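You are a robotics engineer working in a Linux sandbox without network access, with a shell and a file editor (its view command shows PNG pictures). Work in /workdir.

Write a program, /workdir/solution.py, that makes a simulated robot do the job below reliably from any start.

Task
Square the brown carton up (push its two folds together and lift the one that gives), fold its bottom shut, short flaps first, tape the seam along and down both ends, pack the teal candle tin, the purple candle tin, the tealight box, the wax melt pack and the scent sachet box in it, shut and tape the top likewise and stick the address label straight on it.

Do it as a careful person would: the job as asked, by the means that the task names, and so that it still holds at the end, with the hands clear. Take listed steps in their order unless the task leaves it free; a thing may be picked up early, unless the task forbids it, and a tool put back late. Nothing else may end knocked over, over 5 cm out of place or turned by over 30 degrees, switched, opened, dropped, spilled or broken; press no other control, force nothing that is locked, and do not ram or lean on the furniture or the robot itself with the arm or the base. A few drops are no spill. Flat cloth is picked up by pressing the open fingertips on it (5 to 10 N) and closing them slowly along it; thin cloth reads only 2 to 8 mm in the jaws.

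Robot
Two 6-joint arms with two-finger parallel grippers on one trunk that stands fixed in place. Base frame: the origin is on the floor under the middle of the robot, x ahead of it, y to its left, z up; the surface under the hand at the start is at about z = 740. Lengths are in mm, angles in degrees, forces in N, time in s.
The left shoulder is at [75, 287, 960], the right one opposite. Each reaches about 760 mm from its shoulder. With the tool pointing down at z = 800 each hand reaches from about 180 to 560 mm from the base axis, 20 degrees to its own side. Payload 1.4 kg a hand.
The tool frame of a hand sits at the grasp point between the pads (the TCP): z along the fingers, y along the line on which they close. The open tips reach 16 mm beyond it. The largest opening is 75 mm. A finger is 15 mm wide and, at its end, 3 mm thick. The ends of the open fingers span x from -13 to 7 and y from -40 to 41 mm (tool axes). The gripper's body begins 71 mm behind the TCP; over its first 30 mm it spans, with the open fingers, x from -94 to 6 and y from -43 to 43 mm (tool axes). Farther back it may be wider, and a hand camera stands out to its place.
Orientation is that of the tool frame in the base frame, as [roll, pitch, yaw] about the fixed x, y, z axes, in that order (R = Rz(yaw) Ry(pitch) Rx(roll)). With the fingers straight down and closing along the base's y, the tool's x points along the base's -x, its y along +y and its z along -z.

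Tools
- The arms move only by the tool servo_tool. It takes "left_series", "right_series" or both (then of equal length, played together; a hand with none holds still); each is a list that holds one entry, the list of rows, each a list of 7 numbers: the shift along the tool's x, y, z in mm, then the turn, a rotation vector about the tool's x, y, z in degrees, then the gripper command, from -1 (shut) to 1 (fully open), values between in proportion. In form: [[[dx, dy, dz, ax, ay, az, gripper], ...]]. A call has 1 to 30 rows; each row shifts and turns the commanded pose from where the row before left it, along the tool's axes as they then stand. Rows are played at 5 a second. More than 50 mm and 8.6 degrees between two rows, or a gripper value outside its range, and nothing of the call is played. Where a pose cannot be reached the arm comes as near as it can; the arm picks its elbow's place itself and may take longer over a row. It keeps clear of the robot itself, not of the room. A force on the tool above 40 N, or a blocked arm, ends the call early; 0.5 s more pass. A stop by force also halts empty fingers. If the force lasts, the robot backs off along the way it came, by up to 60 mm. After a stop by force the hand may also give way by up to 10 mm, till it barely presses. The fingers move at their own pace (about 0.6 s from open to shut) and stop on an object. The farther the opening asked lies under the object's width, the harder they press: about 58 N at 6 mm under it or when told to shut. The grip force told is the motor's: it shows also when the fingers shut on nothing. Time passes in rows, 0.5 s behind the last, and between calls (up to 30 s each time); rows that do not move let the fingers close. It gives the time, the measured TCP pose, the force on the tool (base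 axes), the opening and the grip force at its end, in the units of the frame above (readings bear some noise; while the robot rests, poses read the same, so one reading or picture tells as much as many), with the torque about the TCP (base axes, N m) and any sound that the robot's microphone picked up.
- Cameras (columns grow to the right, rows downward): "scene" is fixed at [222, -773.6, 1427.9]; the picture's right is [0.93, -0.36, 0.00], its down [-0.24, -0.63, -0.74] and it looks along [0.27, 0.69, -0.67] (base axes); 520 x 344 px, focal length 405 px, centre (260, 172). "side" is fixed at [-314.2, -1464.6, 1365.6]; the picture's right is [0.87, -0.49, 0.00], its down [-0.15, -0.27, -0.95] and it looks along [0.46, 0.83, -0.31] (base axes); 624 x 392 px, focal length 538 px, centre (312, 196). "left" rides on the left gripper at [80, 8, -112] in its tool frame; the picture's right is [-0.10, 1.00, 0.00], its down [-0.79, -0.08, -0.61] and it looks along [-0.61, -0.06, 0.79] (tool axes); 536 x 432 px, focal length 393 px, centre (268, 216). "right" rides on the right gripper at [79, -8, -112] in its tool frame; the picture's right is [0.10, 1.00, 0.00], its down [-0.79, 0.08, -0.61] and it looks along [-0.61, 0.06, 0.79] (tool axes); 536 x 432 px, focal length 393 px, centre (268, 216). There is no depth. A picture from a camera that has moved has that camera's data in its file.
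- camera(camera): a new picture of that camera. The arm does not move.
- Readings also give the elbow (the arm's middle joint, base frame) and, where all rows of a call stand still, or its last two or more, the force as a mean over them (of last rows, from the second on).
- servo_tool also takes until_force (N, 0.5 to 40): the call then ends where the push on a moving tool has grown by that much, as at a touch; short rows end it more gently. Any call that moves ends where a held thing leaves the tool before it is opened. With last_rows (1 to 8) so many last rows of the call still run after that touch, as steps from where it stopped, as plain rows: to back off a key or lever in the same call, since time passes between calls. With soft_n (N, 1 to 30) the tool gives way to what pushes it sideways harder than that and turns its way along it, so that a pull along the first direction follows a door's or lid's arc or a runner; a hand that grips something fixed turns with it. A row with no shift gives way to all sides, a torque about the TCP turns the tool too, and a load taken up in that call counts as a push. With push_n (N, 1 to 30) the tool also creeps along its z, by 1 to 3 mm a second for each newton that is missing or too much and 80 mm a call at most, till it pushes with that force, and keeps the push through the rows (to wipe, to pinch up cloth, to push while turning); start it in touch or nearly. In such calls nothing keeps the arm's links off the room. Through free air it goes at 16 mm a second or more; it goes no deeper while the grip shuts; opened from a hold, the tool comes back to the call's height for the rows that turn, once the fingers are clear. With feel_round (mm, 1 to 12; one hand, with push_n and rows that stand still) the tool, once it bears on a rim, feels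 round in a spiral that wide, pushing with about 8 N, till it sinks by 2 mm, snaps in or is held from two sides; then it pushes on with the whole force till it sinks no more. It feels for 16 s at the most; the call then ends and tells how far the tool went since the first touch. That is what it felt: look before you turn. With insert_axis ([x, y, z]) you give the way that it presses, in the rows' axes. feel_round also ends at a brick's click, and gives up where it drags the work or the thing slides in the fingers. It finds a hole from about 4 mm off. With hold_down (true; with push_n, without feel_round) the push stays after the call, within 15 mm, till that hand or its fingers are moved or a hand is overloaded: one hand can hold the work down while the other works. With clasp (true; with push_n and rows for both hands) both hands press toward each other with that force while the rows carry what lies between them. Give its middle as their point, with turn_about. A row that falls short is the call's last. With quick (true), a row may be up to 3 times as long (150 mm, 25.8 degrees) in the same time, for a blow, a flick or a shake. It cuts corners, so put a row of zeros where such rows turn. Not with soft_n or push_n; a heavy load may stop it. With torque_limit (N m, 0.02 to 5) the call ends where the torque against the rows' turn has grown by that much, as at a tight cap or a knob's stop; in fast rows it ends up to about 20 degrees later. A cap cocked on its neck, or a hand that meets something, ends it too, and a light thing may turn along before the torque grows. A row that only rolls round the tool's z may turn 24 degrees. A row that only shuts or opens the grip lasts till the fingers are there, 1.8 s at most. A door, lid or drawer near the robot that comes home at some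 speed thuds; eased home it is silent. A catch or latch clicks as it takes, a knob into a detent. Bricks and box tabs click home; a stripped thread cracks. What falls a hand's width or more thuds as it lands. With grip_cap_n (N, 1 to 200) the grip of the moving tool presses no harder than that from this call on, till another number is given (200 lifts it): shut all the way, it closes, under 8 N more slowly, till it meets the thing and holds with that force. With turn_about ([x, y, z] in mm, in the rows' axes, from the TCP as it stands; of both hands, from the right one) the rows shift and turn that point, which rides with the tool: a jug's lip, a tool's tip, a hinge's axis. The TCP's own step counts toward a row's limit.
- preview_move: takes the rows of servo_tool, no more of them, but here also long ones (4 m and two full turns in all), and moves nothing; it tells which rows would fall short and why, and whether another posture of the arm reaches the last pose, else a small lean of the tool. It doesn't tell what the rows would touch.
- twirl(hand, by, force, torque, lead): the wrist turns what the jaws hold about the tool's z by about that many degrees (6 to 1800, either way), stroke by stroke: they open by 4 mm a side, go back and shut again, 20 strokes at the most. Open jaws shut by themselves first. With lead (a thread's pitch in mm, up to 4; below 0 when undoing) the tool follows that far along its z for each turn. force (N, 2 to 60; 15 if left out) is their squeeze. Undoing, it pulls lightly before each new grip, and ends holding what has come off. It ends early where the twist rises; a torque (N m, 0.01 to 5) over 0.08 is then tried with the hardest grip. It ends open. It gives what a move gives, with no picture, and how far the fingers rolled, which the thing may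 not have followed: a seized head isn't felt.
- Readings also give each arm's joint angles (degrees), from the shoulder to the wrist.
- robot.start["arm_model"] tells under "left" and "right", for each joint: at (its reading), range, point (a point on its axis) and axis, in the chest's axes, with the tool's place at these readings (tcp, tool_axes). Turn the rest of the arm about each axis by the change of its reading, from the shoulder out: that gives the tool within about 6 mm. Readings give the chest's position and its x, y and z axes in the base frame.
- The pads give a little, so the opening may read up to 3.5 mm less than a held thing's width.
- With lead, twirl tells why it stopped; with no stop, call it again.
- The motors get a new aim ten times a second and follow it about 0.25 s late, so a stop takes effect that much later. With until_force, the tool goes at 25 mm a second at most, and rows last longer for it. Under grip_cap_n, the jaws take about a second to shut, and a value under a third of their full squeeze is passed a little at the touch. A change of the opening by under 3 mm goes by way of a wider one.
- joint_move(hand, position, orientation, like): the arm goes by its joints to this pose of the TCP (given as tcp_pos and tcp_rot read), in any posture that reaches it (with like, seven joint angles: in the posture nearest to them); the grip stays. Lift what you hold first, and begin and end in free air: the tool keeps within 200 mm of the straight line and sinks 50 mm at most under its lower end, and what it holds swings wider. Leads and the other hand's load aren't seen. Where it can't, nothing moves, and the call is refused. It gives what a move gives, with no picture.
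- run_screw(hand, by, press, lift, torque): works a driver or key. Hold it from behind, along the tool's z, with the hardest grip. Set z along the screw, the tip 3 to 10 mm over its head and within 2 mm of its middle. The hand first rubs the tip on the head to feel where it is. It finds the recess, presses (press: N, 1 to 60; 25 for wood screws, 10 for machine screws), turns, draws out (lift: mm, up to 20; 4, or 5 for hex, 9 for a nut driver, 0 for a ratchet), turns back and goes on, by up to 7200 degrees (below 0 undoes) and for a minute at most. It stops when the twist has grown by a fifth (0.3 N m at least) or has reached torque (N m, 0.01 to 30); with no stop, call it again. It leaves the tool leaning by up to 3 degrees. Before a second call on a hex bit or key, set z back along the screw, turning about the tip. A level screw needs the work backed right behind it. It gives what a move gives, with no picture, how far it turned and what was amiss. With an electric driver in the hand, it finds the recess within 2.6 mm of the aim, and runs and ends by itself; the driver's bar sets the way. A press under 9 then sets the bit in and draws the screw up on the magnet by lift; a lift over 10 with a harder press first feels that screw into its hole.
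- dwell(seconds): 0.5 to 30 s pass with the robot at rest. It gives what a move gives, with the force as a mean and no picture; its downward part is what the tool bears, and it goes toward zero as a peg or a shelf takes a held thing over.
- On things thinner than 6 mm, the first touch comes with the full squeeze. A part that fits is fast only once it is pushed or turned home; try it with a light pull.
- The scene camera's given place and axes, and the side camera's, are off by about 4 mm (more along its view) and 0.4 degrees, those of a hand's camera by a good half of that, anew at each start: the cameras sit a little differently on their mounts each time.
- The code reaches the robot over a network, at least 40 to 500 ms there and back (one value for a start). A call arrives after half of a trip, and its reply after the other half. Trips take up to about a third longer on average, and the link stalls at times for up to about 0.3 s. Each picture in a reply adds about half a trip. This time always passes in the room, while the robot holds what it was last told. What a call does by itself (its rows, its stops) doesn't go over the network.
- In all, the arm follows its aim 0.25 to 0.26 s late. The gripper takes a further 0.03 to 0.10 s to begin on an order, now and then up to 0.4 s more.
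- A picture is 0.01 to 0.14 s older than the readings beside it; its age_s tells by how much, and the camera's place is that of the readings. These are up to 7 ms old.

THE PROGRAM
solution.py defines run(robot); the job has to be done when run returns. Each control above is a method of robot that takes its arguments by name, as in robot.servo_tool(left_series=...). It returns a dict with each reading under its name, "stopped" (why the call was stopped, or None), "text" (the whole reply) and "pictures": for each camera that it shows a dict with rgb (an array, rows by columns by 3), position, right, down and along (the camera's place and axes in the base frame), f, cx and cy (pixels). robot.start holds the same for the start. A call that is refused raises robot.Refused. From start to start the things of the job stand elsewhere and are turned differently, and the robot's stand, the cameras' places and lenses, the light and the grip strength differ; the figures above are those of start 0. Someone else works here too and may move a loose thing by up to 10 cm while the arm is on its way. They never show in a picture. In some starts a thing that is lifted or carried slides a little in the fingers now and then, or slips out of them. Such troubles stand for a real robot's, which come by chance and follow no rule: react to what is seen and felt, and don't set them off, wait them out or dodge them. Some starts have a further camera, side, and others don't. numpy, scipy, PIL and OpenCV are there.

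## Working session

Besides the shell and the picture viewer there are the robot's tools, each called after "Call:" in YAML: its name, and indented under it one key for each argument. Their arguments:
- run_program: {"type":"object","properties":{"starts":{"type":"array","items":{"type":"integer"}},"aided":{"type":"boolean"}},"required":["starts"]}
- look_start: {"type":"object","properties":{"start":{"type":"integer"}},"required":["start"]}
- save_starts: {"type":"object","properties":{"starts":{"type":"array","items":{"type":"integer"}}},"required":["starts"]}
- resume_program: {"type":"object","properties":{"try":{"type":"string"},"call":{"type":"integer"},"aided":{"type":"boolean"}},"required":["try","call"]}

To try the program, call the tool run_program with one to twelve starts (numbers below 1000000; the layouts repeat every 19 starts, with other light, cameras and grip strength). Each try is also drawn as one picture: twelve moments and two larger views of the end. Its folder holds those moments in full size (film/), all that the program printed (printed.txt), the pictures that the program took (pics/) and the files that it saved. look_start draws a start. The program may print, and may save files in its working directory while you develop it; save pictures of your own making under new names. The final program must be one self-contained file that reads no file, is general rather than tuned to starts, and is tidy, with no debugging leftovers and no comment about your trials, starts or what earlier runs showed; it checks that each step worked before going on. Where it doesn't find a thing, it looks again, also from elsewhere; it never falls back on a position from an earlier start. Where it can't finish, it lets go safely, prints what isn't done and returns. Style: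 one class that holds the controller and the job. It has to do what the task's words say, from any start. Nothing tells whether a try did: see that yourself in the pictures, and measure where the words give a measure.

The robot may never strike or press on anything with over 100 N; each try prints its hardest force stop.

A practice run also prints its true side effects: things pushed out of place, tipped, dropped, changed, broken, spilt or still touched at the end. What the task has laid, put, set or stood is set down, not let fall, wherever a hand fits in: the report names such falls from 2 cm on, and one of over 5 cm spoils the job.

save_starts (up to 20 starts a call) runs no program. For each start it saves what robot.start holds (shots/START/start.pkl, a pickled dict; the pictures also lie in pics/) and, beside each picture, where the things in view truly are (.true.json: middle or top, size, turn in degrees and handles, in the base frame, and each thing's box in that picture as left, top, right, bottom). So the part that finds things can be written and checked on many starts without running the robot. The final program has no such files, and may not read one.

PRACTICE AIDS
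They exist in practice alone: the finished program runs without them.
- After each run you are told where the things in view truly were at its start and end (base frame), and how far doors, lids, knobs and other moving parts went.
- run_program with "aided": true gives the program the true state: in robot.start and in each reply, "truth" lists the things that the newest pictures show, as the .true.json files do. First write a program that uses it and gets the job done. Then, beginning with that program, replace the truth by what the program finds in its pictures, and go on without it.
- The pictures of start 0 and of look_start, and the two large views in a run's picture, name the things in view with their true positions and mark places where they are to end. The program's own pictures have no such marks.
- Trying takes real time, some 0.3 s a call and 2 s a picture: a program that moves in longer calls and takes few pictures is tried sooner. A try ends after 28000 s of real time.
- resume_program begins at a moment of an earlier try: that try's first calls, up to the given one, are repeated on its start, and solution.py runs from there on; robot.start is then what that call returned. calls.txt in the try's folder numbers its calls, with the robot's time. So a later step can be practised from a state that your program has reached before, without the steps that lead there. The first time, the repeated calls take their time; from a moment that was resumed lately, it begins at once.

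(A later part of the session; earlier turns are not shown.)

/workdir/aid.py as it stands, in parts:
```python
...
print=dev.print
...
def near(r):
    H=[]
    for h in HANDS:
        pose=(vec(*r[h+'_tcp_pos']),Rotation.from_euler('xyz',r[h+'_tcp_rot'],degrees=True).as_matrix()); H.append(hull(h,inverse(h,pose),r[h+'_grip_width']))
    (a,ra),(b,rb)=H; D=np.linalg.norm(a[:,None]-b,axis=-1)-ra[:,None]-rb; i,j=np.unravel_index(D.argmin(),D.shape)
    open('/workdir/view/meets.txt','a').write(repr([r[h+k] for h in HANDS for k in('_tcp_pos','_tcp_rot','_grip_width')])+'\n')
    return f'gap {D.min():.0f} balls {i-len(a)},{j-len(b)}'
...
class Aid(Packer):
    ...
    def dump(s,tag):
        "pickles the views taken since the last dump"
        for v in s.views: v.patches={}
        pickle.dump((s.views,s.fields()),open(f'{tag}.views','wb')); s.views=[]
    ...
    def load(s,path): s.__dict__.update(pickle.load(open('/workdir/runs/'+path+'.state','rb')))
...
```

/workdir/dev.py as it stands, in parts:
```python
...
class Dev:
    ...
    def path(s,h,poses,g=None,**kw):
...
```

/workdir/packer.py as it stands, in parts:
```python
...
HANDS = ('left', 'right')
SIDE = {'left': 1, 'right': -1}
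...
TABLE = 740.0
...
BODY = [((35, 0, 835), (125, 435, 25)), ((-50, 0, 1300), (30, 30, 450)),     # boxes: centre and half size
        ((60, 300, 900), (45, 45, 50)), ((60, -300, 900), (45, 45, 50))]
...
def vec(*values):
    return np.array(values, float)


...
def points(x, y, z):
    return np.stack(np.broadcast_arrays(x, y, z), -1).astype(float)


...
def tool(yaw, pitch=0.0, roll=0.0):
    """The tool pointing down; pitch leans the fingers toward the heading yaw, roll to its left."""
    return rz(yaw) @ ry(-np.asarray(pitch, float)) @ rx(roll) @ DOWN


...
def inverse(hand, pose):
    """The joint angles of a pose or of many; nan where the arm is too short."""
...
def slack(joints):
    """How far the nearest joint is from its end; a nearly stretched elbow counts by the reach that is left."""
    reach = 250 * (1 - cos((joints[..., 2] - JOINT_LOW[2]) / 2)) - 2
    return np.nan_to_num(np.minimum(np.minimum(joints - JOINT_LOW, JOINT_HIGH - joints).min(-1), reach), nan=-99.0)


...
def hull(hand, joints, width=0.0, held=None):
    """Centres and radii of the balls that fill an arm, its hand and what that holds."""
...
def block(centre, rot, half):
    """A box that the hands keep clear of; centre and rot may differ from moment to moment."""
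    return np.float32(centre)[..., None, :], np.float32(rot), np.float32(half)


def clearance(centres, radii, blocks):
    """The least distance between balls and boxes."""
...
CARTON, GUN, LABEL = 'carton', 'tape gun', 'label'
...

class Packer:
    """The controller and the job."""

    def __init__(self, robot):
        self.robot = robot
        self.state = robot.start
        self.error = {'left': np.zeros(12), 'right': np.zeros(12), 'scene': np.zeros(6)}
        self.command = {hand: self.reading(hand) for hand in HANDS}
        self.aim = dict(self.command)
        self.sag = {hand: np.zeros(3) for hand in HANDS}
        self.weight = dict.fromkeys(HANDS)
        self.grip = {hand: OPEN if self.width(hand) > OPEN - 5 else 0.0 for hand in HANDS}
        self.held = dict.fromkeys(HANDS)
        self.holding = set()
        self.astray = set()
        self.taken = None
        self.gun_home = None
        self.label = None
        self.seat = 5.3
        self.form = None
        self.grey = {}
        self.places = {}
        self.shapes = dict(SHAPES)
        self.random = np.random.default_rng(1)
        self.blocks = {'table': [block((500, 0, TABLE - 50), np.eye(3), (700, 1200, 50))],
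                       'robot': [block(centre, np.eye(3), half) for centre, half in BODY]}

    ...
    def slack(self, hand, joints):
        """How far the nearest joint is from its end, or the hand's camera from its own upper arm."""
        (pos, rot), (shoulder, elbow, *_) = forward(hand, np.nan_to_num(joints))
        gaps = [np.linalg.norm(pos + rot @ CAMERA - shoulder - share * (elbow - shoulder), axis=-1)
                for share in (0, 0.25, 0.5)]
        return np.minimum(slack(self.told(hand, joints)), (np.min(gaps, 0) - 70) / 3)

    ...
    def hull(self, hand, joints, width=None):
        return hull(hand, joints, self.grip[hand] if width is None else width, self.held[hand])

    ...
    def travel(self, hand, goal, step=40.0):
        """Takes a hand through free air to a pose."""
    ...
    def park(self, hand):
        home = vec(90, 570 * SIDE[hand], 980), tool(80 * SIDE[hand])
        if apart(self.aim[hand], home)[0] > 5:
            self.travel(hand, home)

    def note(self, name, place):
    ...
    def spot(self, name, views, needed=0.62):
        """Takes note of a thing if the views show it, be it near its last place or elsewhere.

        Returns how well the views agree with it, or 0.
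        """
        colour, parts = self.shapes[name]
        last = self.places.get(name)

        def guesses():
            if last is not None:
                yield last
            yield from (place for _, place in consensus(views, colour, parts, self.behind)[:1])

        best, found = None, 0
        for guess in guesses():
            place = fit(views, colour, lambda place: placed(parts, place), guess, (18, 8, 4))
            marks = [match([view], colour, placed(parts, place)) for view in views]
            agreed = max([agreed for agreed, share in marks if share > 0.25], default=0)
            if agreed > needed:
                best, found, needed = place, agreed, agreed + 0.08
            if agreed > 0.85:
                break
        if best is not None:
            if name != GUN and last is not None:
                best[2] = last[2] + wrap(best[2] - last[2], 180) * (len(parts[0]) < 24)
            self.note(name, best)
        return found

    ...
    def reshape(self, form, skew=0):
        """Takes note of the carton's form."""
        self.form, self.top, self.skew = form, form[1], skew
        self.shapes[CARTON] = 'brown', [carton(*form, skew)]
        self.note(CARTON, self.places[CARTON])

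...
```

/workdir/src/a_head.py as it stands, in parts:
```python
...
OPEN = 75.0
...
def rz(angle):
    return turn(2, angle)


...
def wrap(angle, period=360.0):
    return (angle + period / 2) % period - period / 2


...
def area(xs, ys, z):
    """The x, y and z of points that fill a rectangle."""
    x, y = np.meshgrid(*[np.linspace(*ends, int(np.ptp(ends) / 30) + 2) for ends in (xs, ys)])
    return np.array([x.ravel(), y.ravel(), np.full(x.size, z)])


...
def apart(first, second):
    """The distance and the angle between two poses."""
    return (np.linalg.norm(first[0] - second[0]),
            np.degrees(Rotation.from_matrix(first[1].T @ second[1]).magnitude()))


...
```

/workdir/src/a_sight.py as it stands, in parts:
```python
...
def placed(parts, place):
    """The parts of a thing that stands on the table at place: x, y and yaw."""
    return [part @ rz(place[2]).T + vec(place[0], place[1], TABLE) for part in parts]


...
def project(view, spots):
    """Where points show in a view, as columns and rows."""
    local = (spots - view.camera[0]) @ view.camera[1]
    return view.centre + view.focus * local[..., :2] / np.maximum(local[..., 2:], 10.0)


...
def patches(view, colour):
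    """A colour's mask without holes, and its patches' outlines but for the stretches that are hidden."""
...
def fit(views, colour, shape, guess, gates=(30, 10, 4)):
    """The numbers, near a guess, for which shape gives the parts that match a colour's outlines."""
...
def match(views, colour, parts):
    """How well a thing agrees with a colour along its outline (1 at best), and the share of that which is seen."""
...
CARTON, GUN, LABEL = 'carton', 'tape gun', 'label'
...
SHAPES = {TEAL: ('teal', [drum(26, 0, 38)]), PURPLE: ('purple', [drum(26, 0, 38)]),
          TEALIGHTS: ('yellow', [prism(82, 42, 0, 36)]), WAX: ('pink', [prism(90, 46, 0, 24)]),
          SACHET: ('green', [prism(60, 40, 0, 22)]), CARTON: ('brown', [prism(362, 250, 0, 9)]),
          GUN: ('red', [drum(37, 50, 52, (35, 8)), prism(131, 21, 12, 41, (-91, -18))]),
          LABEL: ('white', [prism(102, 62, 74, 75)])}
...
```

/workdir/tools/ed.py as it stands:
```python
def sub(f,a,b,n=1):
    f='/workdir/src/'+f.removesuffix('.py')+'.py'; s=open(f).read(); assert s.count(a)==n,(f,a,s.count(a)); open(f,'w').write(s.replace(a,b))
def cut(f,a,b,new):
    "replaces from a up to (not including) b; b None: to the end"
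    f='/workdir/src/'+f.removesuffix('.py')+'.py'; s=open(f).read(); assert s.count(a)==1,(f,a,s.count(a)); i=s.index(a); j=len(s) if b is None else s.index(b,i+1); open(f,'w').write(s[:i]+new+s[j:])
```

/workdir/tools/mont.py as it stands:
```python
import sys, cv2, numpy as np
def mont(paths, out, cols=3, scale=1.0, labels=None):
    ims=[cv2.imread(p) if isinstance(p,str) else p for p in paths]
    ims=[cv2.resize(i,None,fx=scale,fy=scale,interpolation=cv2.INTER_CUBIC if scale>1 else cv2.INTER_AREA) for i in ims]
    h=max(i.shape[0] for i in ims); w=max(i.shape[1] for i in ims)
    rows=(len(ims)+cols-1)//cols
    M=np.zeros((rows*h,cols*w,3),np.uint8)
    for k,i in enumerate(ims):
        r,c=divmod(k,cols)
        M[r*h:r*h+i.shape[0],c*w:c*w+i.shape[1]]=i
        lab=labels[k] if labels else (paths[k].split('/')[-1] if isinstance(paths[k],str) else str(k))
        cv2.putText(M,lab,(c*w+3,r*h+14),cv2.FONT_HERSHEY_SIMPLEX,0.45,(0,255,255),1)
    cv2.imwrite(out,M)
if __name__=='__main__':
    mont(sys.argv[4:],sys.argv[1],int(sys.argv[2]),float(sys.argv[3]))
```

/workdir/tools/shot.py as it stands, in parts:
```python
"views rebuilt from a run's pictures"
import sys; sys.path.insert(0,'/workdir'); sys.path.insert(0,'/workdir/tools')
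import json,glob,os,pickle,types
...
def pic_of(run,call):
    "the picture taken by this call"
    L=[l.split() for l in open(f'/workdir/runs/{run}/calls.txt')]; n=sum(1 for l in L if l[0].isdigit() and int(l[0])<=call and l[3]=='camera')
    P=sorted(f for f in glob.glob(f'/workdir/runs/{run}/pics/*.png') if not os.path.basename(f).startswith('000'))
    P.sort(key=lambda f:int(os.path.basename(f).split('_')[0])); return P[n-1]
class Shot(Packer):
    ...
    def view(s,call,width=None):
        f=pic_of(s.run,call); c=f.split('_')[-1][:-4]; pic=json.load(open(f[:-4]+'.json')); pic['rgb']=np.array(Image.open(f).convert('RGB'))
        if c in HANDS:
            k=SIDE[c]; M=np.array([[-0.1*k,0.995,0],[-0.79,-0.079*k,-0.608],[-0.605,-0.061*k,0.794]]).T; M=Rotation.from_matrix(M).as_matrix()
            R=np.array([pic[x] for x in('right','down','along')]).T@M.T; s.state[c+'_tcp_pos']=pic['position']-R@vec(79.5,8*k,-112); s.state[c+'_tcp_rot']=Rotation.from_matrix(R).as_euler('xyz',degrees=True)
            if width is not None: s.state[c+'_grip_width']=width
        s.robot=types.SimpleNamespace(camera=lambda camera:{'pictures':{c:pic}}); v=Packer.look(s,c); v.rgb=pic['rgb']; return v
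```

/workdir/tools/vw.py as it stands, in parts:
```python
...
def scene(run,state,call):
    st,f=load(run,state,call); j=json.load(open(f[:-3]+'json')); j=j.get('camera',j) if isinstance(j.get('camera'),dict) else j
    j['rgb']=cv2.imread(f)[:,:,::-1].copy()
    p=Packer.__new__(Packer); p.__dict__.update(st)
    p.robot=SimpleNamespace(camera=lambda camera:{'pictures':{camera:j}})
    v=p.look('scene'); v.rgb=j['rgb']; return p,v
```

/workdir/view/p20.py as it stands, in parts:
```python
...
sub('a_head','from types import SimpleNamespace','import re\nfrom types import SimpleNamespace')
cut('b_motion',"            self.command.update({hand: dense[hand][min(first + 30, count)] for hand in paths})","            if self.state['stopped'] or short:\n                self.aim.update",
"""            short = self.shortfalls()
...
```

```bash
cd /workdir; cat > /tmp/t2.py <<'E'
import sys; sys.path.insert(0,'/workdir/tools')
from shot import *
import aid
np.set_printoptions(precision=1,suppress=True)
run='114_start97'
p=Shot(run+'/survey'); p.error={k:0*v for k,v in p.error.items()}; p.grey={}
for h in HANDS:
    p.state[h+'_tcp_pos']=vec(90,570*SIDE[h],980); p.state[h+'_tcp_rot']=Rotation.from_matrix(tool(80*SIDE[h])).as_euler('xyz',degrees=True)
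calls=[int(l.split()[0]) for l in open(f'/workdir/runs/{run}/calls.txt') if l[0].isdigit() and 'camera' in l][:13]
V=[p.view(c) for c in calls]
colour,parts=SHAPES[CARTON]
ims=[]
for k in (0,3,5,8,9,12):
    v=V[k]; im=v.rgb[:,:,::-1].copy(); m=patches(v,colour)[0]; im[m>0]=im[m>0]//2+np.uint8((0,0,100)); im[v.clear==0]//=2
    cv2.polylines(im,[cv2.convexHull(np.int32(project(v,placed(parts,vec(323,-300,-90))[0])))],True,(0,255,0))
    cv2.imwrite(f'/tmp/q{k}.jpg',im); ims.append(f'/tmp/q{k}.jpg')
    pl=fit([v],colour,lambda place:placed(parts,place),vec(323,-300,-90),(30,12,5)); print(k,pl,match([v],colour,placed(parts,pl)),len(patches(v,colour)[1]))
import os; os.system('python3 tools/mont.py view/a.png 3 0.8 '+' '.join(ims))
E
python3 /tmp/t2.py; sed -n 86,176p src/a_sight.py
```

```text
0 [ 327.4 -305.3  -89.3] (np.float64(1.0), np.float64(0.1)) 16
3 [ 306.4 -326.1  -85.5] (np.float64(0.8148148148148148), np.float64(0.45)) 1
5 [ 325.7 -330.8  -85.1] (np.float64(0.5384615384615384), np.float64(0.8666666666666667)) 2
8 [ 341.2 -288.2  -90.2] (np.float64(0.6052631578947368), np.float64(0.6333333333333333)) 4
9 [ 326.8 -367.8  -84.4] (np.float64(1.0), np.float64(0.21666666666666667)) 4
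12 [ 307.  -258.1  -90.3] (np.float64(0.7857142857142857), np.float64(0.23728813559322035)) 4
def coloured(view, colour):
    """The mask of the pixels that have one of the COLOURS."""
    (first, last), (pale, strong), (dark, bright) = COLOURS[colour]
    hue, saturation, value = np.moveaxis(view.hsv, -1, 0)
    return (((hue - first) % 360 <= last - first) & (saturation >= pale) & (saturation <= strong)
            & (value >= dark) & (value <= bright))


def contours_of(mask):
    return sorted(cv2.findContours(mask, cv2.RETR_EXTERNAL, cv2.CHAIN_APPROX_NONE)[0], key=len)[::-1]


def mend(mask):
    """Joins the pieces that a label and glare leave of a round thing."""
    pieces = [contour[:, 0] for contour in contours_of(mask)[:12] if len(contour) > 8]
    for piece in pieces:
        centre, radius = cv2.minEnclosingCircle(piece)
        near = [other for other in pieces if np.linalg.norm(other - centre, axis=1).min() < 1.2 * radius
                and len(other) > len(piece) / 8]
        cv2.fillConvexPoly(mask, cv2.convexHull(np.vstack(near + [piece])), 1)


def patches(view, colour):
    """A colour's mask without holes, and its patches' outlines but for the stretches that are hidden."""
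    if colour not in view.patches:
        mask = np.uint8(coloured(view, colour) & (view.clear > 0))
        mask = cv2.morphologyEx(mask, cv2.MORPH_OPEN, np.ones((2, 2)), anchor=(0, 0))
        mask = cv2.morphologyEx(np.roll(mask, (1, 1), (0, 1)), cv2.MORPH_CLOSE, np.ones((3, 3)))
        if colour in GLOSSY:
            mend(mask)
        contours = contours_of(mask)
        cv2.drawContours(mask, contours, -1, 1, cv2.FILLED)
        outlines = [spots[view.clear[spots[:, 1], spots[:, 0]] > 3] for spots in (c[:, 0] for c in contours)]
        view.patches[colour] = mask, [spots[::len(spots) // 150 + 1] for spots in outlines if len(spots) > 12]
    return view.patches[colour]


def outside(pixels, spots):
    """How far pixels lie outside the convex hull of points; below 0 within it."""
    corners = spots[cv2.convexHull(np.float32(spots), returnPoints=False)[:, 0]]
    edges = np.roll(corners, -1, 0) - corners
    normals = edges[:, ::-1] * (1, -1) / (np.linalg.norm(edges, axis=1)[:, None] + 1e-9)
    return (pixels @ normals.T - (corners * normals).sum(1)).max(1)


def misfit(view, pixels, parts):
    """How far the pixels of a patch's rim lie from the outline of a thing made of convex parts."""
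    return np.min([outside(pixels, project(view, part)) for part in parts], 0) + 1.0


def magnification(view, parts):
    """Pixels to the mm."""
    return view.focus / max((parts[0].mean(0) - view.camera[0]) @ view.camera[1][:, 2], 60.0)


def rim(view, colour, parts, gate):
    """The pixels of a colour's outlines that lie within gate mm of a thing's outline."""
    pixels = np.vstack(patches(view, colour)[1] + [np.zeros((0, 2))])
    return pixels[np.abs(misfit(view, pixels, parts)) < gate * magnification(view, parts) + 1.5]


def refine(residuals, numbers, expected, spread, rounds):
    """The numbers that make the residuals (pixels) small but for strays, and keep near what is expected."""
    numbers = np.array(numbers, float)
    for _ in range(rounds):
        errors = residuals(numbers)
        slopes = np.array([residuals(numbers + step) - errors for step in 0.02 * np.eye(len(numbers))]) / 0.02
        weights = 1 / (1 + (errors / (1 + 2 * np.median(np.abs(errors)) if len(errors) else 1)) ** 2)
        pull = 1 / np.broadcast_to(spread, len(numbers)) ** 2
        step = np.linalg.solve(slopes * weights @ slopes.T + np.diag(pull),
                               slopes * weights @ errors + pull * (numbers - expected))
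        numbers -= step
        if np.abs(step).max() < 0.1:
            break
    return numbers


def fit(views, colour, shape, guess, gates=(30, 10, 4)):
    """The numbers, near a guess, for which shape gives the parts that match a colour's outlines."""
    numbers = guess
    for gate in gates:
        rims = [(view, rim(view, colour, shape(numbers), gate)) for view in views]

        def residuals(trial):
            parts = shape(trial)
            return np.concatenate([misfit(view, pixels, parts) for view, pixels in rims])

        numbers = refine(residuals, numbers, guess, 6.0, 5)
    return numbers
```

View /workdir/view/a.png

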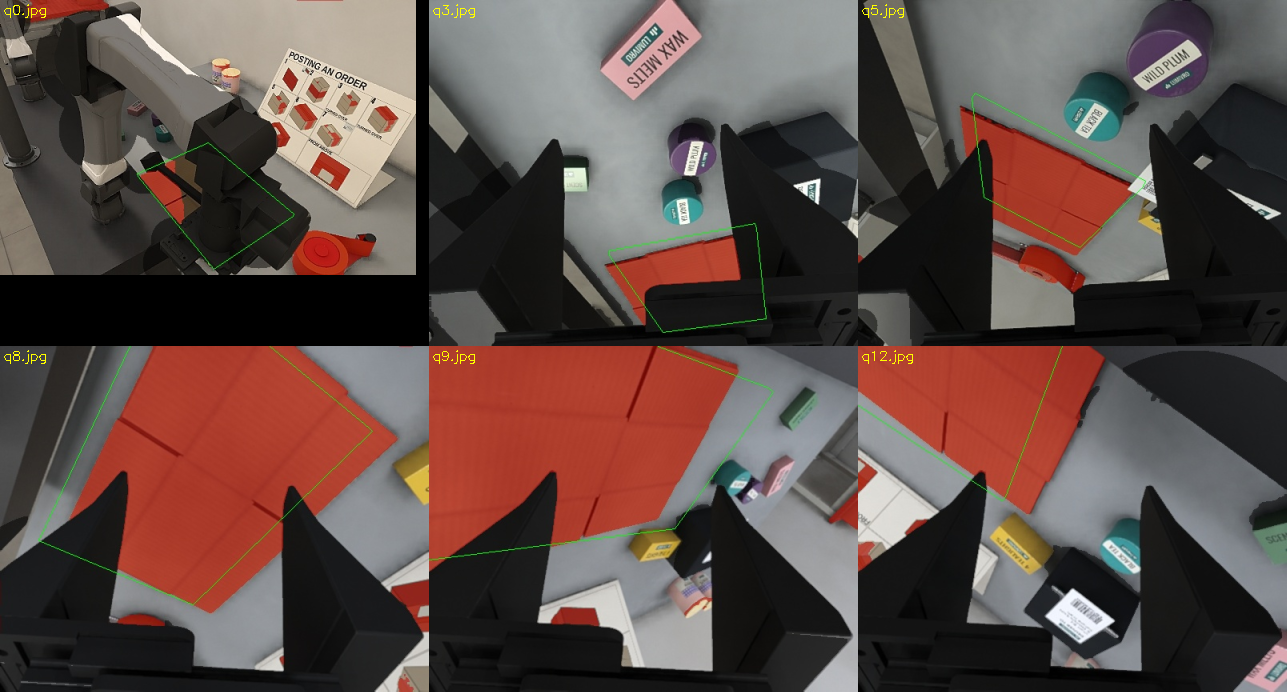

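```bash
cd /workdir; cat > /tmp/t3.py <<'E'
import sys,glob,json,os; sys.path.insert(0,'/workdir')
from packer import *
np.set_printoptions(precision=0,suppress=True,linewidth=200)
cams={}
for f in glob.glob('runs/*/pics/000_scene.json')+glob.glob('shots/*/pics/*scene.json'):
    if f.endswith('true.json'): continue
    try: s=int(f.split('start')[1].split('/')[0]) if 'start' in f else int(f.split('/')[1])
    except: continue
    cams[s]=json.load(open(f))['position']
import pickle; pickle.dump(cams,open('/tmp/cams.pkl','wb'))
spots=points(*np.meshgrid(np.arange(250,561,30),np.arange(-420,-39,30)),TABLE+40).reshape(-1,3)
def hidden(cam,pose,hand='right'):
    c,r=hull(hand,inverse(hand,pose),0)
    d=spots-cam; d/=np.linalg.norm(d,axis=1)[:,None]
    off=np.linalg.norm(np.cross((c-cam)[None],d[:,None]),axis=-1)
    return (off<r+8).any(1).mean()
C=[(90,-570,980,-80),(30,-570,980,-100),(-30,-560,980,-120),(-100,-530,980,-140),(-150,-480,980,-160),(60,-500,900,-90),(0,-500,900,-110)]
for x,y,z,yaw in C:
    q=inverse('right',(vec(x,y,z),tool(yaw))); c,r=hull('right',q,75); print((x,y,z,yaw),q,slack(q).round(),clearance(c,r,[block(ce,np.eye(3),h) for ce,h in BODY]).round())
for s in sorted(cams):
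    print(s,s%19,np.array(cams[s]),np.array([100*hidden(vec(*cams[s]),(vec(x,y,z),tool(yaw))) for x,y,z,yaw in C]))
E
python3 /tmp/t3.py 2>&1 | head -100; grep -n "BODY\b" src/a_head.py | head; grep -n -i "limit\|RANGE" src/a_head.py | head -5
```

```text
(90, -570, 980, -80) [-83.   9.  94.  76.  90.  -3.] 12.0 88.0
(30, -570, 980, -100) [-97.   9.  94.  76.  90.   3.] 12.0 88.0
(-30, -560, 980, -120) [-111.   10.   94.   76.   90.    9.] 12.0 88.0
(-100, -530, 980, -140) [-127.   11.   92.   77.   90.   13.] 11.0 88.0
(-150, -480, 980, -160) [-142.   10.   94.   76.   90.   18.] 6.0 88.0
(60, -500, 900, -90) [-90.  -3. 126.  57.  90.   0.] 31.0 69.0
(0, -500, 900, -110) [-107.   -1.  124.   57.   90.    3.] 31.0 57.0
0 0 [ 222. -774. 1428.] [0. 0. 0. 0. 0. 0. 0.]
1 1 [   5. -747. 1589.] [18.  0.  0.  0.  0.  0.  0.]
2 2 [  84. -831. 1491.] [0. 0. 0. 0. 0. 0. 0.]
3 3 [  213. -1146.  1671.] [0. 0. 0. 0. 0. 0. 0.]
4 4 [ 133. -752. 1444.] [0. 0. 0. 0. 0. 0. 0.]
5 5 [  80.  447. 1656.] [0. 0. 0. 0. 0. 0. 0.]
6 6 [ 128. -752. 1466.] [0. 0. 0. 0. 0. 0. 0.]
7 7 [  50.  341. 1715.] [0. 0. 0. 0. 0. 0. 0.]
8 8 [ 281. -818. 1463.] [0. 0. 0. 0. 0. 0. 0.]
9 9 [  32. -676. 1960.] [0. 0. 0. 0. 0. 0. 0.]
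10 10 [  -47. -1195.  1926.] [4. 0. 0. 0. 0. 0. 0.]
11 11 [-230. -645. 1928.] [36. 25. 13.  7.  4. 23. 17.]
12 12 [ 156.  618. 1673.] [0. 0. 0. 0. 0. 0. 0.]
13 13 [  63. -821. 1443.] [14.  0.  0.  0.  0.  0.  0.]
14 14 [ -11.  355. 1768.] [0. 0. 0. 0. 0. 0. 0.]
15 15 [-269.  689. 2265.] [0. 0. 0. 0. 0. 0. 0.]
16 16 [ 339.  538. 1727.] [0. 0. 0. 0. 0. 0. 0.]
17 17 [  244. -1111.  1778.] [0. 0. 0. 0. 0. 0. 0.]
18 18 [ 217. -729. 1515.] [0. 0. 0. 0. 0. 0. 0.]
19 0 [ 191. -715. 1488.] [0. 0. 0. 0. 0. 0. 0.]
20 1 [  130. -1141.  1718.] [0. 0. 0. 0. 0. 0. 0.]
21 2 [ 218. -794. 1565.] [0. 0. 0. 0. 0. 0. 0.]
22 3 [  58. -843. 1438.] [16.  0.  0.  0.  0.  0.  0.]
23 4 [ 398. -782. 1478.] [0. 0. 0. 0. 0. 0. 0.]
24 5 [ 118. -972. 1832.] [0. 0. 0. 0. 0. 0. 0.]
25 6 [  -39. -1030.  1617.] [25.  0.  0.  0.  0.  0.  0.]
26 7 [  88.  532. 1610.] [0. 0. 0. 0. 0. 0. 0.]
27 8 [  11.  537. 1649.] [0. 0. 0. 0. 0. 0. 0.]
28 9 [  143. -1021.  1681.] [0. 0. 0. 0. 0. 0. 0.]
30 11 [ 623.  715. 1632.] [0. 0. 0. 0. 0. 0. 0.]
31 12 [ 179. -724. 1413.] [0. 0. 0. 0. 0. 0. 0.]
33 14 [-222.  461. 1551.] [0. 0. 0. 0. 0. 0. 0.]
35 16 [ 172. -689. 1606.] [0. 0. 0. 0. 0. 0. 0.]
37 18 [  44. -792. 1356.] [43.  0.  0.  0.  0.  0.  0.]
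40 2 [  35. -822. 1482.] [22.  0.  0.  0.  0.  0.  0.]
41 3 [  31. -772. 1520.] [20.  0.  0.  0.  0.  0.  0.]
59 2 [ 654.  526. 1666.] [0. 0. 0. 0. 0. 0. 0.]
67 10 [ 400. -555. 1626.] [0. 0. 0. 0. 0. 0. 0.]
70 13 [ 353. -862. 1480.] [0. 0. 0. 0. 0. 0. 0.]
71 14 [  35.  380. 1774.] [0. 0. 0. 0. 0. 0. 0.]
72 15 [  95.  545. 1697.] [0. 0. 0. 0. 0. 0. 0.]
73 16 [ 314. -839. 1441.] [0. 0. 0. 0. 0. 0. 0.]
74 17 [ -160. -1021.  1662.] [57. 13.  0.  0.  0. 12.  0.]
75 18 [-162. -596. 1926.] [22. 11.  3.  0.  0. 15. 10.]
76 0 [  82.  466. 1705.] [0. 0. 0. 0. 0. 0. 0.]
78 2 [ -15. -895. 1914.] [0. 0. 0. 0. 0. 0. 0.]
79 3 [ 240. -921. 1375.] [0. 0. 0. 0. 0. 0. 0.]
82 6 [ 705.  695. 1606.] [0. 0. 0. 0. 0. 0. 0.]
83 7 [ -52.  655. 1922.] [0. 0. 0. 0. 0. 0. 0.]
96 1 [ 754.  320. 1666.] [0. 0. 0. 0. 0. 0. 0.]
97 2 [ -65. -822. 1420.] [86. 26.  0.  0.  0. 20.  0.]
98 3 [ 327. -893. 1428.] [0. 0. 0. 0. 0. 0. 0.]
99 4 [  99.  503. 1719.] [0. 0. 0. 0. 0. 0. 0.]
100 5 [ 224. -894. 1390.] [0. 0. 0. 0. 0. 0. 0.]
102 7 [ 351. -796. 1583.] [0. 0. 0. 0. 0. 0. 0.]
103 8 [  80. -666. 1566.] [0. 0. 0. 0. 0. 0. 0.]
104 9 [ 195.  772. 1356.] [0. 0. 0. 0. 0. 0. 0.]
105 10 [ 428. -756. 1386.] [0. 0. 0. 0. 0. 0. 0.]
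106 11 [  94. -609. 1638.] [0. 0. 0. 0. 0. 0. 0.]
107 12 [  22. -610. 1989.] [0. 0. 0. 0. 0. 0. 0.]
110 15 [  86. -795. 1450.] [3. 0. 0. 0. 0. 0. 0.]
27:BODY = [((35, 0, 835), (125, 435, 25)), ((-50, 0, 1300), (30, 30, 450)),     # boxes: centre and half size
156:    return np.array([np.interp(stops, np.arange(len(rows)), column) for column in rows.T]).T
159:def grid(liked, ranges, count=9):
160:    """A liked place, followed by places that fill the ranges of x, y and yaw."""
161:    places = np.array(np.meshgrid(*[np.linspace(*ends, count) for ends in ranges])).reshape(3, -1).T
162:    return np.vstack([np.clip(liked, *np.transpose(ranges)), places])
```

```bash
cd /workdir; grep -n -A4 "^def area" src/a_head.py; python3 - <<'E'
import sys; sys.path.insert(0,'/workdir/tools')
from ed import *
sub('b_motion',"        self.astray = set()\n","        self.astray = set()\n        self.homes = {hand: parking(hand, robot.start['pictures']['scene']['position']) for hand in HANDS}\n")
sub('b_motion',"class Packer:","""def parking(hand, eye):
    \"\"\"A pose beside the table, swung back as far as the arm has to be for a camera there to see the work.\"\"\"
    rays = area((250, 560), (-420, -40), TABLE + 40).T - eye
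    rays /= np.linalg.norm(rays, axis=1)[:, None]
    for swing in SIDE[hand] * vec(0, 10, 20, 32):
        pose = vec(60, 300 * SIDE[hand], 980) + rz(swing) @ vec(30, 270 * SIDE[hand], 0), tool(80 * SIDE[hand] + swing)
        centres, radii = hull(hand, inverse(hand, pose), OPEN)
        if (np.linalg.norm(np.cross(centres - eye, rays[:, None]), axis=-1) < radii + 8).any(1).mean() < 0.05:
            break
    return pose


class Packer:""")
sub('c_survey',"""        home = vec(90, 570 * SIDE[hand], 980), tool(80 * SIDE[hand])
        if apart(self.aim[hand], home)[0] > 5:
            self.travel(hand, home)
""","""        if apart(self.aim[hand], self.homes[hand])[0] > 5:
            self.travel(hand, self.homes[hand])
""")
# carton's yaw
sub('c_survey',"""            if agreed > needed:
                best, found, needed = place, agreed, agreed + 0.08
""","""            askew = name == CARTON and last is not None and abs(wrap(place[2] - last[2], 180)) > 50
            if agreed > max(needed, 0.86 * askew):
                best, found, needed = place, agreed, agreed + 0.08
""")
sub('c_survey',"""            if name != GUN and last is not None:
                best[2] = last[2] + wrap(best[2] - last[2], 180) * (len(parts[0]) < 24)
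""","""            if name == CARTON:
                best[2] = wrap(best[2] + 80, 180) - 80
            elif name != GUN and last is not None:
                best[2] = last[2] + wrap(best[2] - last[2], 180) * (len(parts[0]) < 24)
""")
E
grep -n "start" tools/fake.py | head; cat tools/w.sh; sed -n '/^\(94\|95\|96\|97\|98\|99\|100\)[0-9] /p' runs/114_start110/log.txt | grep "held\|spot\|plan" | cut -c1-250 | head -30
```

```text
146:def area(xs, ys, z):
147-    """The x, y and z of points that fill a rectangle."""
148-    x, y = np.meshgrid(*[np.linspace(*ends, int(np.ptp(ends) / 30) + 2) for ends in (xs, ys)])
149-    return np.array([x.ravel(), y.ravel(), np.full(x.size, z)])
150-
6:    def __init__(s,start=9,poses=None):
7:        s.start=pickle.load(open(f'/workdir/shots/{start}/start.pkl','rb')); s.s=dict(s.start); s.rows=0
9:        if poses: s.p=poses; s.start=s.read()
#!/bin/bash
cd /workdir; tools/build.sh; export OMP_NUM_THREADS=1; A=(); B=(); k=0; for s in "$@"; do if ((k++%2)); then B+=($s); else A+=($s); fi; done
python tools/whole.py ${A[@]} > view/w1.txt 2>&1 & python tools/whole.py ${B[@]} > view/w2.txt 2>&1; wait
cat view/w1.txt view/w2.txt | grep -v -E '^ *$|^ +[~^]+$' | sed 's/fake: out of range/OOR/' | uniq -w 8 | cut -c1-220
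940 plan folding 0.92 [  1. -14.  43. -60. -78. -25.  26.  18.   9.] 0.4s
943 spot carton FAILED
949 spot carton (480 -230 -87) moved (68 -28 -23) 0.76 1.69 err ?
949 plan folding 0.08 [ 45. -18.  59. -11. 110.   7. -34. -20.  11.] 2.4s
953 spot carton (482 -229 -87) moved (3 2 1) 0.80 0.93 err (1 -5 -1)
976 held [[20.9, 20.8, 21.6, 21.9, 11.2, 7.6, 12.3, 13.8]] miss [8. 1.] L(499 -182 855)(-4 1 26) R(398 -191 839)(-3 -1 1) C(554 -215 792)y-86t90 c(-37 40 26)y-45t0 c(18 40 25)y89t5 ftf=73 kbf=90 kw=93 lbf=90 lw=87 rtf=88 s(-23 34 56)y3t0 t(1 -23 25)y
982 spot carton (482 -231 -87) moved (3 -0 0) 0.83 1.00 err ?
982 plan shove 1.00 [46.  6. 26. 35. -9. 27.] 0.2s
985 spot carton (481 -233 -87) moved (-1 -2 0) 1.00 0.43 err (0 -8 -1)
997 spot carton (454 -223 -74) moved (29 4 -12) 0.83 1.00 err ?
997 plan shove 1.00 [42. -2.  4. 34.  2. 30.] 0.2s
1000 spot carton (453 -227 -74) moved (-1 -4 0) 1.00 0.37 err (1 -8 -0)
```

```bash
cd /workdir; for r in 96 98 99 100 102 105 106 107 110; do echo == $r; sed -n '/##### scent/,/##### near2/p' runs/114_start$r/log.txt | grep "held\|spot carton" | sed 's/ c(-.*c([^)]*)y[-0-9]*t[0-9]*//; s/ s(.*//; s/[fklr]bf=[0-9]* //g' | cut -c1-270 | head -9; done
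```

```text
== 96
928 spot carton (394 -180 -62) moved (-9 -5 -0) 0.97 1.00 err ?
931 spot carton (394 -179 -62) moved (0 1 0) 0.97 0.97 err (8 1 1)
945 held [[0.8, 2.6, 1.4, 2.7, 2.7, 2.6, 5.4, 6.5], [7.9, 4.1, 5.6, 4.3, 4.3, 2.1, 4.3, 5.4]] miss [3. 5.] L(414 -90 840)(0 0 6) R(456 -235 797)(-3 2 3) C(453 -147 792)y-63t90 ltf=98 lw=88 rtf=142 rw=88
967 held [[3.3, 4.5, 5.6, 5.9, 9.9, 7.3, 1.8, 3.7]] miss [9. 6.] L(421 -83 836)(2 1 7) R(355 -133 848)(2 -0 8) C(474 -134 792)y-61t90 ktf=86 kw=92 ltf=108 lw=88
== 98
672 spot carton (398 -193 -63) moved (-3 -10 -0) 0.93 1.00 err ?
675 spot carton (398 -193 -63) moved (-0 -1 -0) 0.96 0.85 err (-1 -4 -1)
687 held [[2.5, 4.5, 5.7, 6.3, 5.8, 6.5, 5.7, 5.7], [5.1, 4.8, 3.5, 2.9, 4.7, 3.5, 2.8, 4.2]] miss [4. 5.] L(420 -105 841)(-1 1 5) R(457 -252 798)(-2 1 4) C(468 -157 792)y-63t90 FEEDER(-3 15 0) ltf=102 lw=88 rtf=144 rw=88
706 held [[1.8, 4.6, 4.5, 6.4, 8.6, 7.7, 4.0, 5.6]] miss [11.  8.] L(428 -97 838)(2 1 4) R(362 -147 851)(2 -0 9) C(490 -140 792)y-62t90 FEEDER(-3 15 0) ktf=74 kw=92 ltf=110 lw=88 rtf=89
== 99
638 spot carton (382 -162 -55) moved (-5 -3 -0) 0.97 1.00 err ?
641 spot carton (381 -161 -55) moved (-1 0 -0) 0.95 0.68 err (-7 4 0)
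654 held [[1.0, 2.7, 2.4, 3.4, 3.1, 5.1, 5.8, 6.0], [7.5, 2.0, 2.6, 2.6, 2.0, 0.9, 2.0, 3.2]] miss [2. 4.] L(389 -70 840)(1 -1 6) R(449 -209 798)(-1 0 5) C(449 -117 792)y-55t90 ltf=104 lw=88 rtf=146 rw=88
658 spot carton FAILED
663 spot carton (383 -164 -54) moved (2 -2 1) 0.79 1.37 err ?
676 held [[1.7, 1.4, 1.3, 2.3, 0.9, 2.6, 3.6, 5.1], [0.3, 0.1, 1.7, 0.6, 2.3, 1.5, 0.9, 1.9]] miss [4. 3.] L(389 -74 841)(1 -2 4) R(453 -212 798)(-1 2 3) C(449 -118 792)y-55t90 ltf=103 lw=88 rtf=150 rw=88
680 spot carton (383 -165 -54) moved (0 -1 0) 0.63 0.68 err (-5 -1 1)
690 held [[2.4, 2.2, 0.8, 0.6, 1.5, 2.3, 4.5, 4.5], [0.4, 0.6, 0.4, 0.7, 2.0, 5.0, 4.1, 5.4]] miss [3. 4.] L(390 -74 840)(-1 0 5) R(453 -212 799)(0 0 4) C(449 -118 792)y-55t90 ltf=104 lw=88 rtf=149 rw=88
709 held [[4.9, 4.6, 5.1, 8.0, 8.0, 7.5, 4.7, 3.2]] miss [7. 5.] L(395 -69 839)(2 2 3) R(339 -126 850)(-2 -1 7) C(466 -103 792)y-53t90 ktf=83 kw=92 ltf=107 lw=88 rtf=90
== 100
766 spot carton (394 -168 -54) moved (3 -7 0) 0.98 1.00 err ?
769 spot carton (394 -169 -54) moved (0 -0 -0) 0.98 0.93 err (-2 -8 -0)
781 held [[2.9, 4.3, 4.3, 4.6, 4.6, 4.6, 5.3, 5.8], [5.3, 4.6, 3.6, 2.8, 2.8, 3.8, 3.2, 4.2]] miss [3. 3.] L(400 -78 841)(-0 0 6) R(464 -218 798)(-1 2 4) C(456 -113 792)y-54t90 ltf=92 lw=88 rtf=157 rw=88
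797 held [[4.0, 4.8, 6.2, 7.2, 7.5, 6.9, 7.1, 4.6]] miss [4. 5.] L(403 -74 839)(1 0 6) R(348 -128 850)(-2 -2 6) C(463 -107 792)y-53t90 ktf=84 kw=93 ltf=97 lw=87 rtf=96
== 102
757 spot carton (421 -133 -53) moved (6 -8 -0) 0.95 1.00 err ?
760 spot carton (420 -132 -53) moved (-1 1 -0) 0.97 0.60 err (-8 -3 0)
777 held [[2.8, 4.5, 3.8, 2.3, 6.8, 3.4], [5.8, 2.4, 3.4, 3.7, 4.3, 16.4]] miss [13. 43.] L(424 -38 851)(-2 8 3) R(480 -153 828)(2 -4 14) C(508 -121 792)y-56t90 ltf=15 lw=88 rtf=82 rw=88
781 spot carton (450 -185 -60) moved (30 -53 -7) 0.93 0.72 err (-7 -3 -1)
784 spot carton (450 -185 -59) moved (0 -0 0) 0.97 0.55 err (-7 -3 -0)
795 held [[2.7, 1.7, 2.7, 3.8, 5.0, 3.1, 5.0, 5.4], [8.5, 12.1, 12.4, 13.3, 10.3, 7.5, 10.5, 6.7]] miss [4. 3.] L(465 -96 841)(-0 -0 7) R(516 -239 798)(-3 1 4) C(530 -156 792)y-60t90 ltf=95 lw=88 rtf=138 rw=88
817 held [[4.9, 4.7, 5.6, 8.8, 7.8, 3.7, 3.3, 6.0]] miss [8. 3.] L(472 -91 841)(0 2 6) R(406 -145 848)(2 2 7) C(550 -141 792)y-58t90 ktf=81 kw=92 ltf=96 lw=88
== 105
715 spot carton (403 -158 -57) moved (6 -10 -0) 0.98 1.00 err ?
718 spot carton (403 -159 -57) moved (-0 -1 -0) 1.00 0.85 err (2 -5 -1)
732 held [[2.3, 4.1, 4.5, 5.3, 6.0, 4.8, 4.8, 5.4], [4.9, 4.6, 4.0, 2.8, 3.1, 2.4, 1.7, 3.7]] miss [3. 4.] L(414 -68 841)(-1 0 7) R(469 -211 799)(-2 1 4) C(466 -113 792)y-57t90 ltf=88 lw=87 rtf=150 rw=87
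745 held [[4.8, 5.3, 6.2, 6.1, 6.5, 6.8, 7.0, 7.2]] miss [2. 5.] L(415 -67 838)(1 1 5) R(360 -119 851)(-6 -3 4) C(473 -107 792)y-56t90 ktf=82 kw=93 ltf=93 lw=87 rtf=91
== 106
610 spot carton (395 -161 -55) moved (-6 -11 -0) 0.93 1.00 err ?
613 spot carton (393 -165 -54) moved (-3 -4 1) 1.00 0.35 err (-0 -5 2)
632 held [[0.9, 1.3, 1.2, 1.1, 0.7, 1.0, 0.5, 1.0], [5.4, 2.6, 3.5, 2.7, 4.1, 7.6, 6.8, 11.0]] miss [1. 4.] L(399 -74 838)(-0 1 -0) R(465 -217 801)(-6 5 12) C(494 -179 792)y-65t90 kw=92 ltf=-22 lw=88 rtf=92
636 spot carton (459 -228 27) moved (67 -63 81) 0.79 0.47 err (39 -17 -88)
639 spot carton (421 -213 116) moved (-38 15 89) 0.93 0.68 err (2 -2 2)
643 spot carton (421 -210 114) moved (0 3 -2) 0.82 1.00 err ?
644 spot carton (421 -210 115) moved (0 -1 0) 0.82 1.00 err ?
== 107
641 spot carton (379 -168 -56) moved (2 -10 0) 0.93 1.00 err ?
644 spot carton (379 -168 -56) moved (-0 0 -0) 0.89 0.47 err (-4 1 0)
660 held [[4.0, 5.6, 5.4, 5.2, 7.4, 4.4, 5.6, 6.4], [3.3, 4.7, 2.7, 2.4, 2.0, 3.2, 3.6, 5.4]] miss [2. 3.] L(388 -76 840)(1 -1 6) R(445 -219 797)(-0 3 0) C(451 -135 792)y-57t90 ltf=104 lw=90 rtf=142 rw=90
682 held [[3.5, 6.2, 7.9, 9.2, 9.2, 7.8, 8.8, 7.4]] miss [7. 6.] L(393 -70 837)(2 -0 5) R(337 -129 851)(3 1 6) C(466 -118 792)y-56t90 ktf=80 kw=90 ltf=111 lw=90 rtf=89
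== 110
761 spot carton (397 -209 -60) moved (3 -8 0) 0.98 1.00 err (3 -5 1)
764 spot carton (397 -209 -60) moved (-0 -0 -0) 1.00 0.88 err (2 -5 1)
779 held [[1.8, 2.7, 3.0, 2.5, 2.4, 1.5, 2.3, 1.1], [5.9, 5.2, 4.6, 3.2, 2.4, 1.2, 2.8, 1.9]] miss [3. 1.] L(414 -120 840)(-1 1 1) R(463 -267 798)(-3 1 1) C(484 -205 792)y-64t90 lw=88 rtf=120 rw=88
783 spot carton (416 -243 -65) moved (19 -34 -5) 0.87 0.92 err (0 -2 -1)
786 spot carton (418 -246 -63) moved (2 -3 2) 0.92 0.83 err (2 -5 1)
797 held [[0.1, 1.1, 0.4, 1.6, 0.6, 1.0, 0.5, 0.9], [2.4, 2.0, 0.7, 1.0, 1.5, 2.2, 4.4, 6.9]] miss [1. 4.] L(438 -157 837)(-0 1 -0) R(477 -307 798)(-4 2 4) C(515 -268 792)y-71t90 ltf=-15 lw=88 rtf=96 rw=88
801 spot carton (439 -295 -72) moved (21 -49 -9) 0.91 0.95 err (1 -4 0)
804 spot carton (439 -296 -71) moved (-0 -1 0) 0.89 0.73 err (1 -5 1)
814 held [[0.8, 2.3, 0.4, 1.8, 3.2, 2.0, 0.7, 0.6], [0.6, 0.4, 1.8, 0.7, 0.5, 3.3, 4.8, 6.7]] miss [1. 4.] L(473 -210 839)(-3 2 1) R(490 -362 799)(-2 3 5) C(535 -330 792)y-78t90 kw=92 ltf=-17 lw=88 rtf=92
```

```bash
cd /workdir; sed -n '/##### wax/,/##### near2/p' runs/114_start106/log.txt | sed 's/ c(-.*c([^)]*)y[-0-9]*t[0-9]*//' | cut -c1-270 | sed -n '8,22p'; sed -n 612,634p runs/114_start106/calls.txt | tr '\n' ';'; python3 tools/mont.py view/a.png 2 1.4 runs/114_start106/v613_scene.jpg runs/114_start106/v636_scene.jpg runs/114_start110/v764_scene.jpg runs/114_start110/v783_scene.jpg; grep -n -A12 "^def standing_blocks" src/*.py | cut -c1-170;  grep -n -A6 "^def at_tip\|^def tool" src/*.py | cut -c1-170
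```

```text
574 spot scent sachet box (282 50 127) moved (-1 -0 -0) 1.00 1.00 err (1 0 0)
578 spot scent sachet box FAILED
582 spot scent sachet box (281 50 128) moved (-1 -1 1) 0.91 1.27 err (0 -0 1)
589 took scent sachet box 38.7 R(287 45 748)(0 1 2) C(455 -115 792)y-56t90 fbf=90 kbf=90 kw=93 lbf=90 lw=87 t(0 -24 25)y0t0 w(-24 -19 55)y0t0
591 spot carton (395 -161 -55) moved (-6 -11 0) 0.95 1.00 err (2 -1 1)
595 rims [np.int64(-5)] R(397 -134 963)(-2 -0 -2) C(455 -115 792)y-56t90 kw=93 lbf=90 lw=87 rw=87 s(-16 3 230)y0t14 t(0 -24 25)y0t0 w(-24 -19 55)y0t0
595 rims [np.int64(11), np.int64(12)] R(397 -134 963)(-2 -0 -2) C(455 -115 792)y-56t90 kw=93 lbf=90 lw=87 rw=87 s(-16 3 230)y0t14 t(0 -24 25)y0t0 w(-24 -19 55)y0t0
598 low [-1.1 -0.5 -0.9] R(417 -113 825)(-0 1 1) C(455 -115 792)y-56t90 fbf=90 kbf=90 kw=93 lbf=90 lw=87 s(-19 33 92)y-1t17 t(0 -24 25)y0t0 w(-24 -19 55)y0t0
605 put scent sachet box [-1.2 -1.4 -2.9] R(417 -112 793)(0 -0 6) C(455 -115 792)y-56t90 fbf=90 kbf=90 kw=93 lbf=90 lw=87 rbf=90 s(-19 34 61)y-1t18 t(0 -24 25)y0t0 w(-24 -20 55)y0t0
608 shown scent sachet box 2944.0 R(402 -122 953)(-0 -0 -1) C(455 -115 792)y-56t90 kw=93 lbf=90 lw=87 rw=87 s(-17 36 56)y2t3 t(0 -24 25)y0t0 w(-26 -26 55)y-4t0
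##### scent call 608 t 1116.2 wall ser:44/284/93s cam:8/0/5s serF:1/8/8s cpu 1s
610 spot carton (395 -161 -55) moved (-6 -11 -0) 0.93 1.00 err ?
610 plan folding 0.60 [-28. -56.  65.  -1. -42.  14.  15.   6.  31.] 1.4s
613 spot carton (393 -165 -54) moved (-3 -4 1) 1.00 0.35 err (-0 -5 2)
632 held [[0.9, 1.3, 1.2, 1.1, 0.7, 1.0, 0.5, 1.0], [5.4, 2.6, 3.5, 2.7, 4.1, 7.6, 6.8, 11.0]] miss [1. 4.] L(399 -74 838)(-0 1 -0) R(465 -217 801)(-6 5 12) C(494 -179 792)y-65t90 fbf=90 kbf=90 kw=92 ltf=-22 lw=88 rbf=90 rtf=92 s(-17 35 59)y3t11 t(0 -25 25)y0t0 w(-27 -2
612 1131.3 s servo_tool;613 1131.3 s camera;614 1133.4 s servo_tool;615 1134.3 s servo_tool;616 1135.1 s servo_tool;617 1135.9 s servo_tool;618 1136.9 s servo_tool;619 1137.7 s servo_tool;620 1138.4 s servo_tool;621 1139.4 s servo_tool;622 1140.2 s servo_tool;623 1141.1 s servo_tool;624 1141.9 s servo_tool;625 1142.7 s servo_tool;626 1143.8 s servo_tool;627 1144.7 s servo_tool;628 1145.7 s servo_tool;629 1146.7 s servo_tool;630 1147.7 s servo_tool;631 1148.4 s servo_tool;632 1149.2 s servo_tool;633 1153.6 s servo_tool;634 1155.8 s servo_tool;src/a_head.py:315:def standing_blocks(place, top, short=0.0, long=0.0):
src/a_head.py-316-    """The walls of a standing carton and its upper flaps, which are folded in by these angles."""
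src/a_head.py-317-    blocks = []
src/a_head.py-318-    for side, out, half, angle, drop in ((0, HALF_LONG, HALF_WIDE, short, 4), (90, HALF_WIDE, HALF_LONG, long, 0)):
src/a_head.py-319-        for outward, folded in zip(rz([place[2] + side + 180, place[2] + side]),
src/a_head.py-320-                                   angle if isinstance(angle, tuple) else (angle, angle)):
src/a_head.py-321-            foot = within(place, 0, 0, 0) + out * outward[:, 0]
src/a_head.py-322-            height = top - drop
src/a_head.py-323-            flap = outward @ ry(-np.asarray(folded))
src/a_head.py-324-            blocks += [block(foot + UP * height / 2, outward, (2, half, height / 2)),
src/a_head.py-325-                       block(foot + UP * height + flap[..., 2] * FLAP / 2, flap, (2, half, FLAP / 2))]
src/a_head.py-326-    return blocks
src/a_head.py:174:def tool(yaw, pitch=0.0, roll=0.0):
src/a_head.py-175-    """The tool pointing down; pitch leans the fingers toward the heading yaw, roll to its left."""
src/a_head.py-176-    return rz(yaw) @ ry(-np.asarray(pitch, float)) @ rx(roll) @ DOWN
src/a_head.py-177-
src/a_head.py-178-
src/a_head.py:179:def at_tip(point, rot):
src/a_head.py-180-    """The pose that has its fingertips at this point."""
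src/a_head.py-181-    return point - TIP * rot[..., 2], rot
src/a_head.py-182-
src/a_head.py-183-
src/a_head.py-184-def shifted(pose, offset):
src/a_head.py-185-    return pose[0] + offset, pose[1]
```

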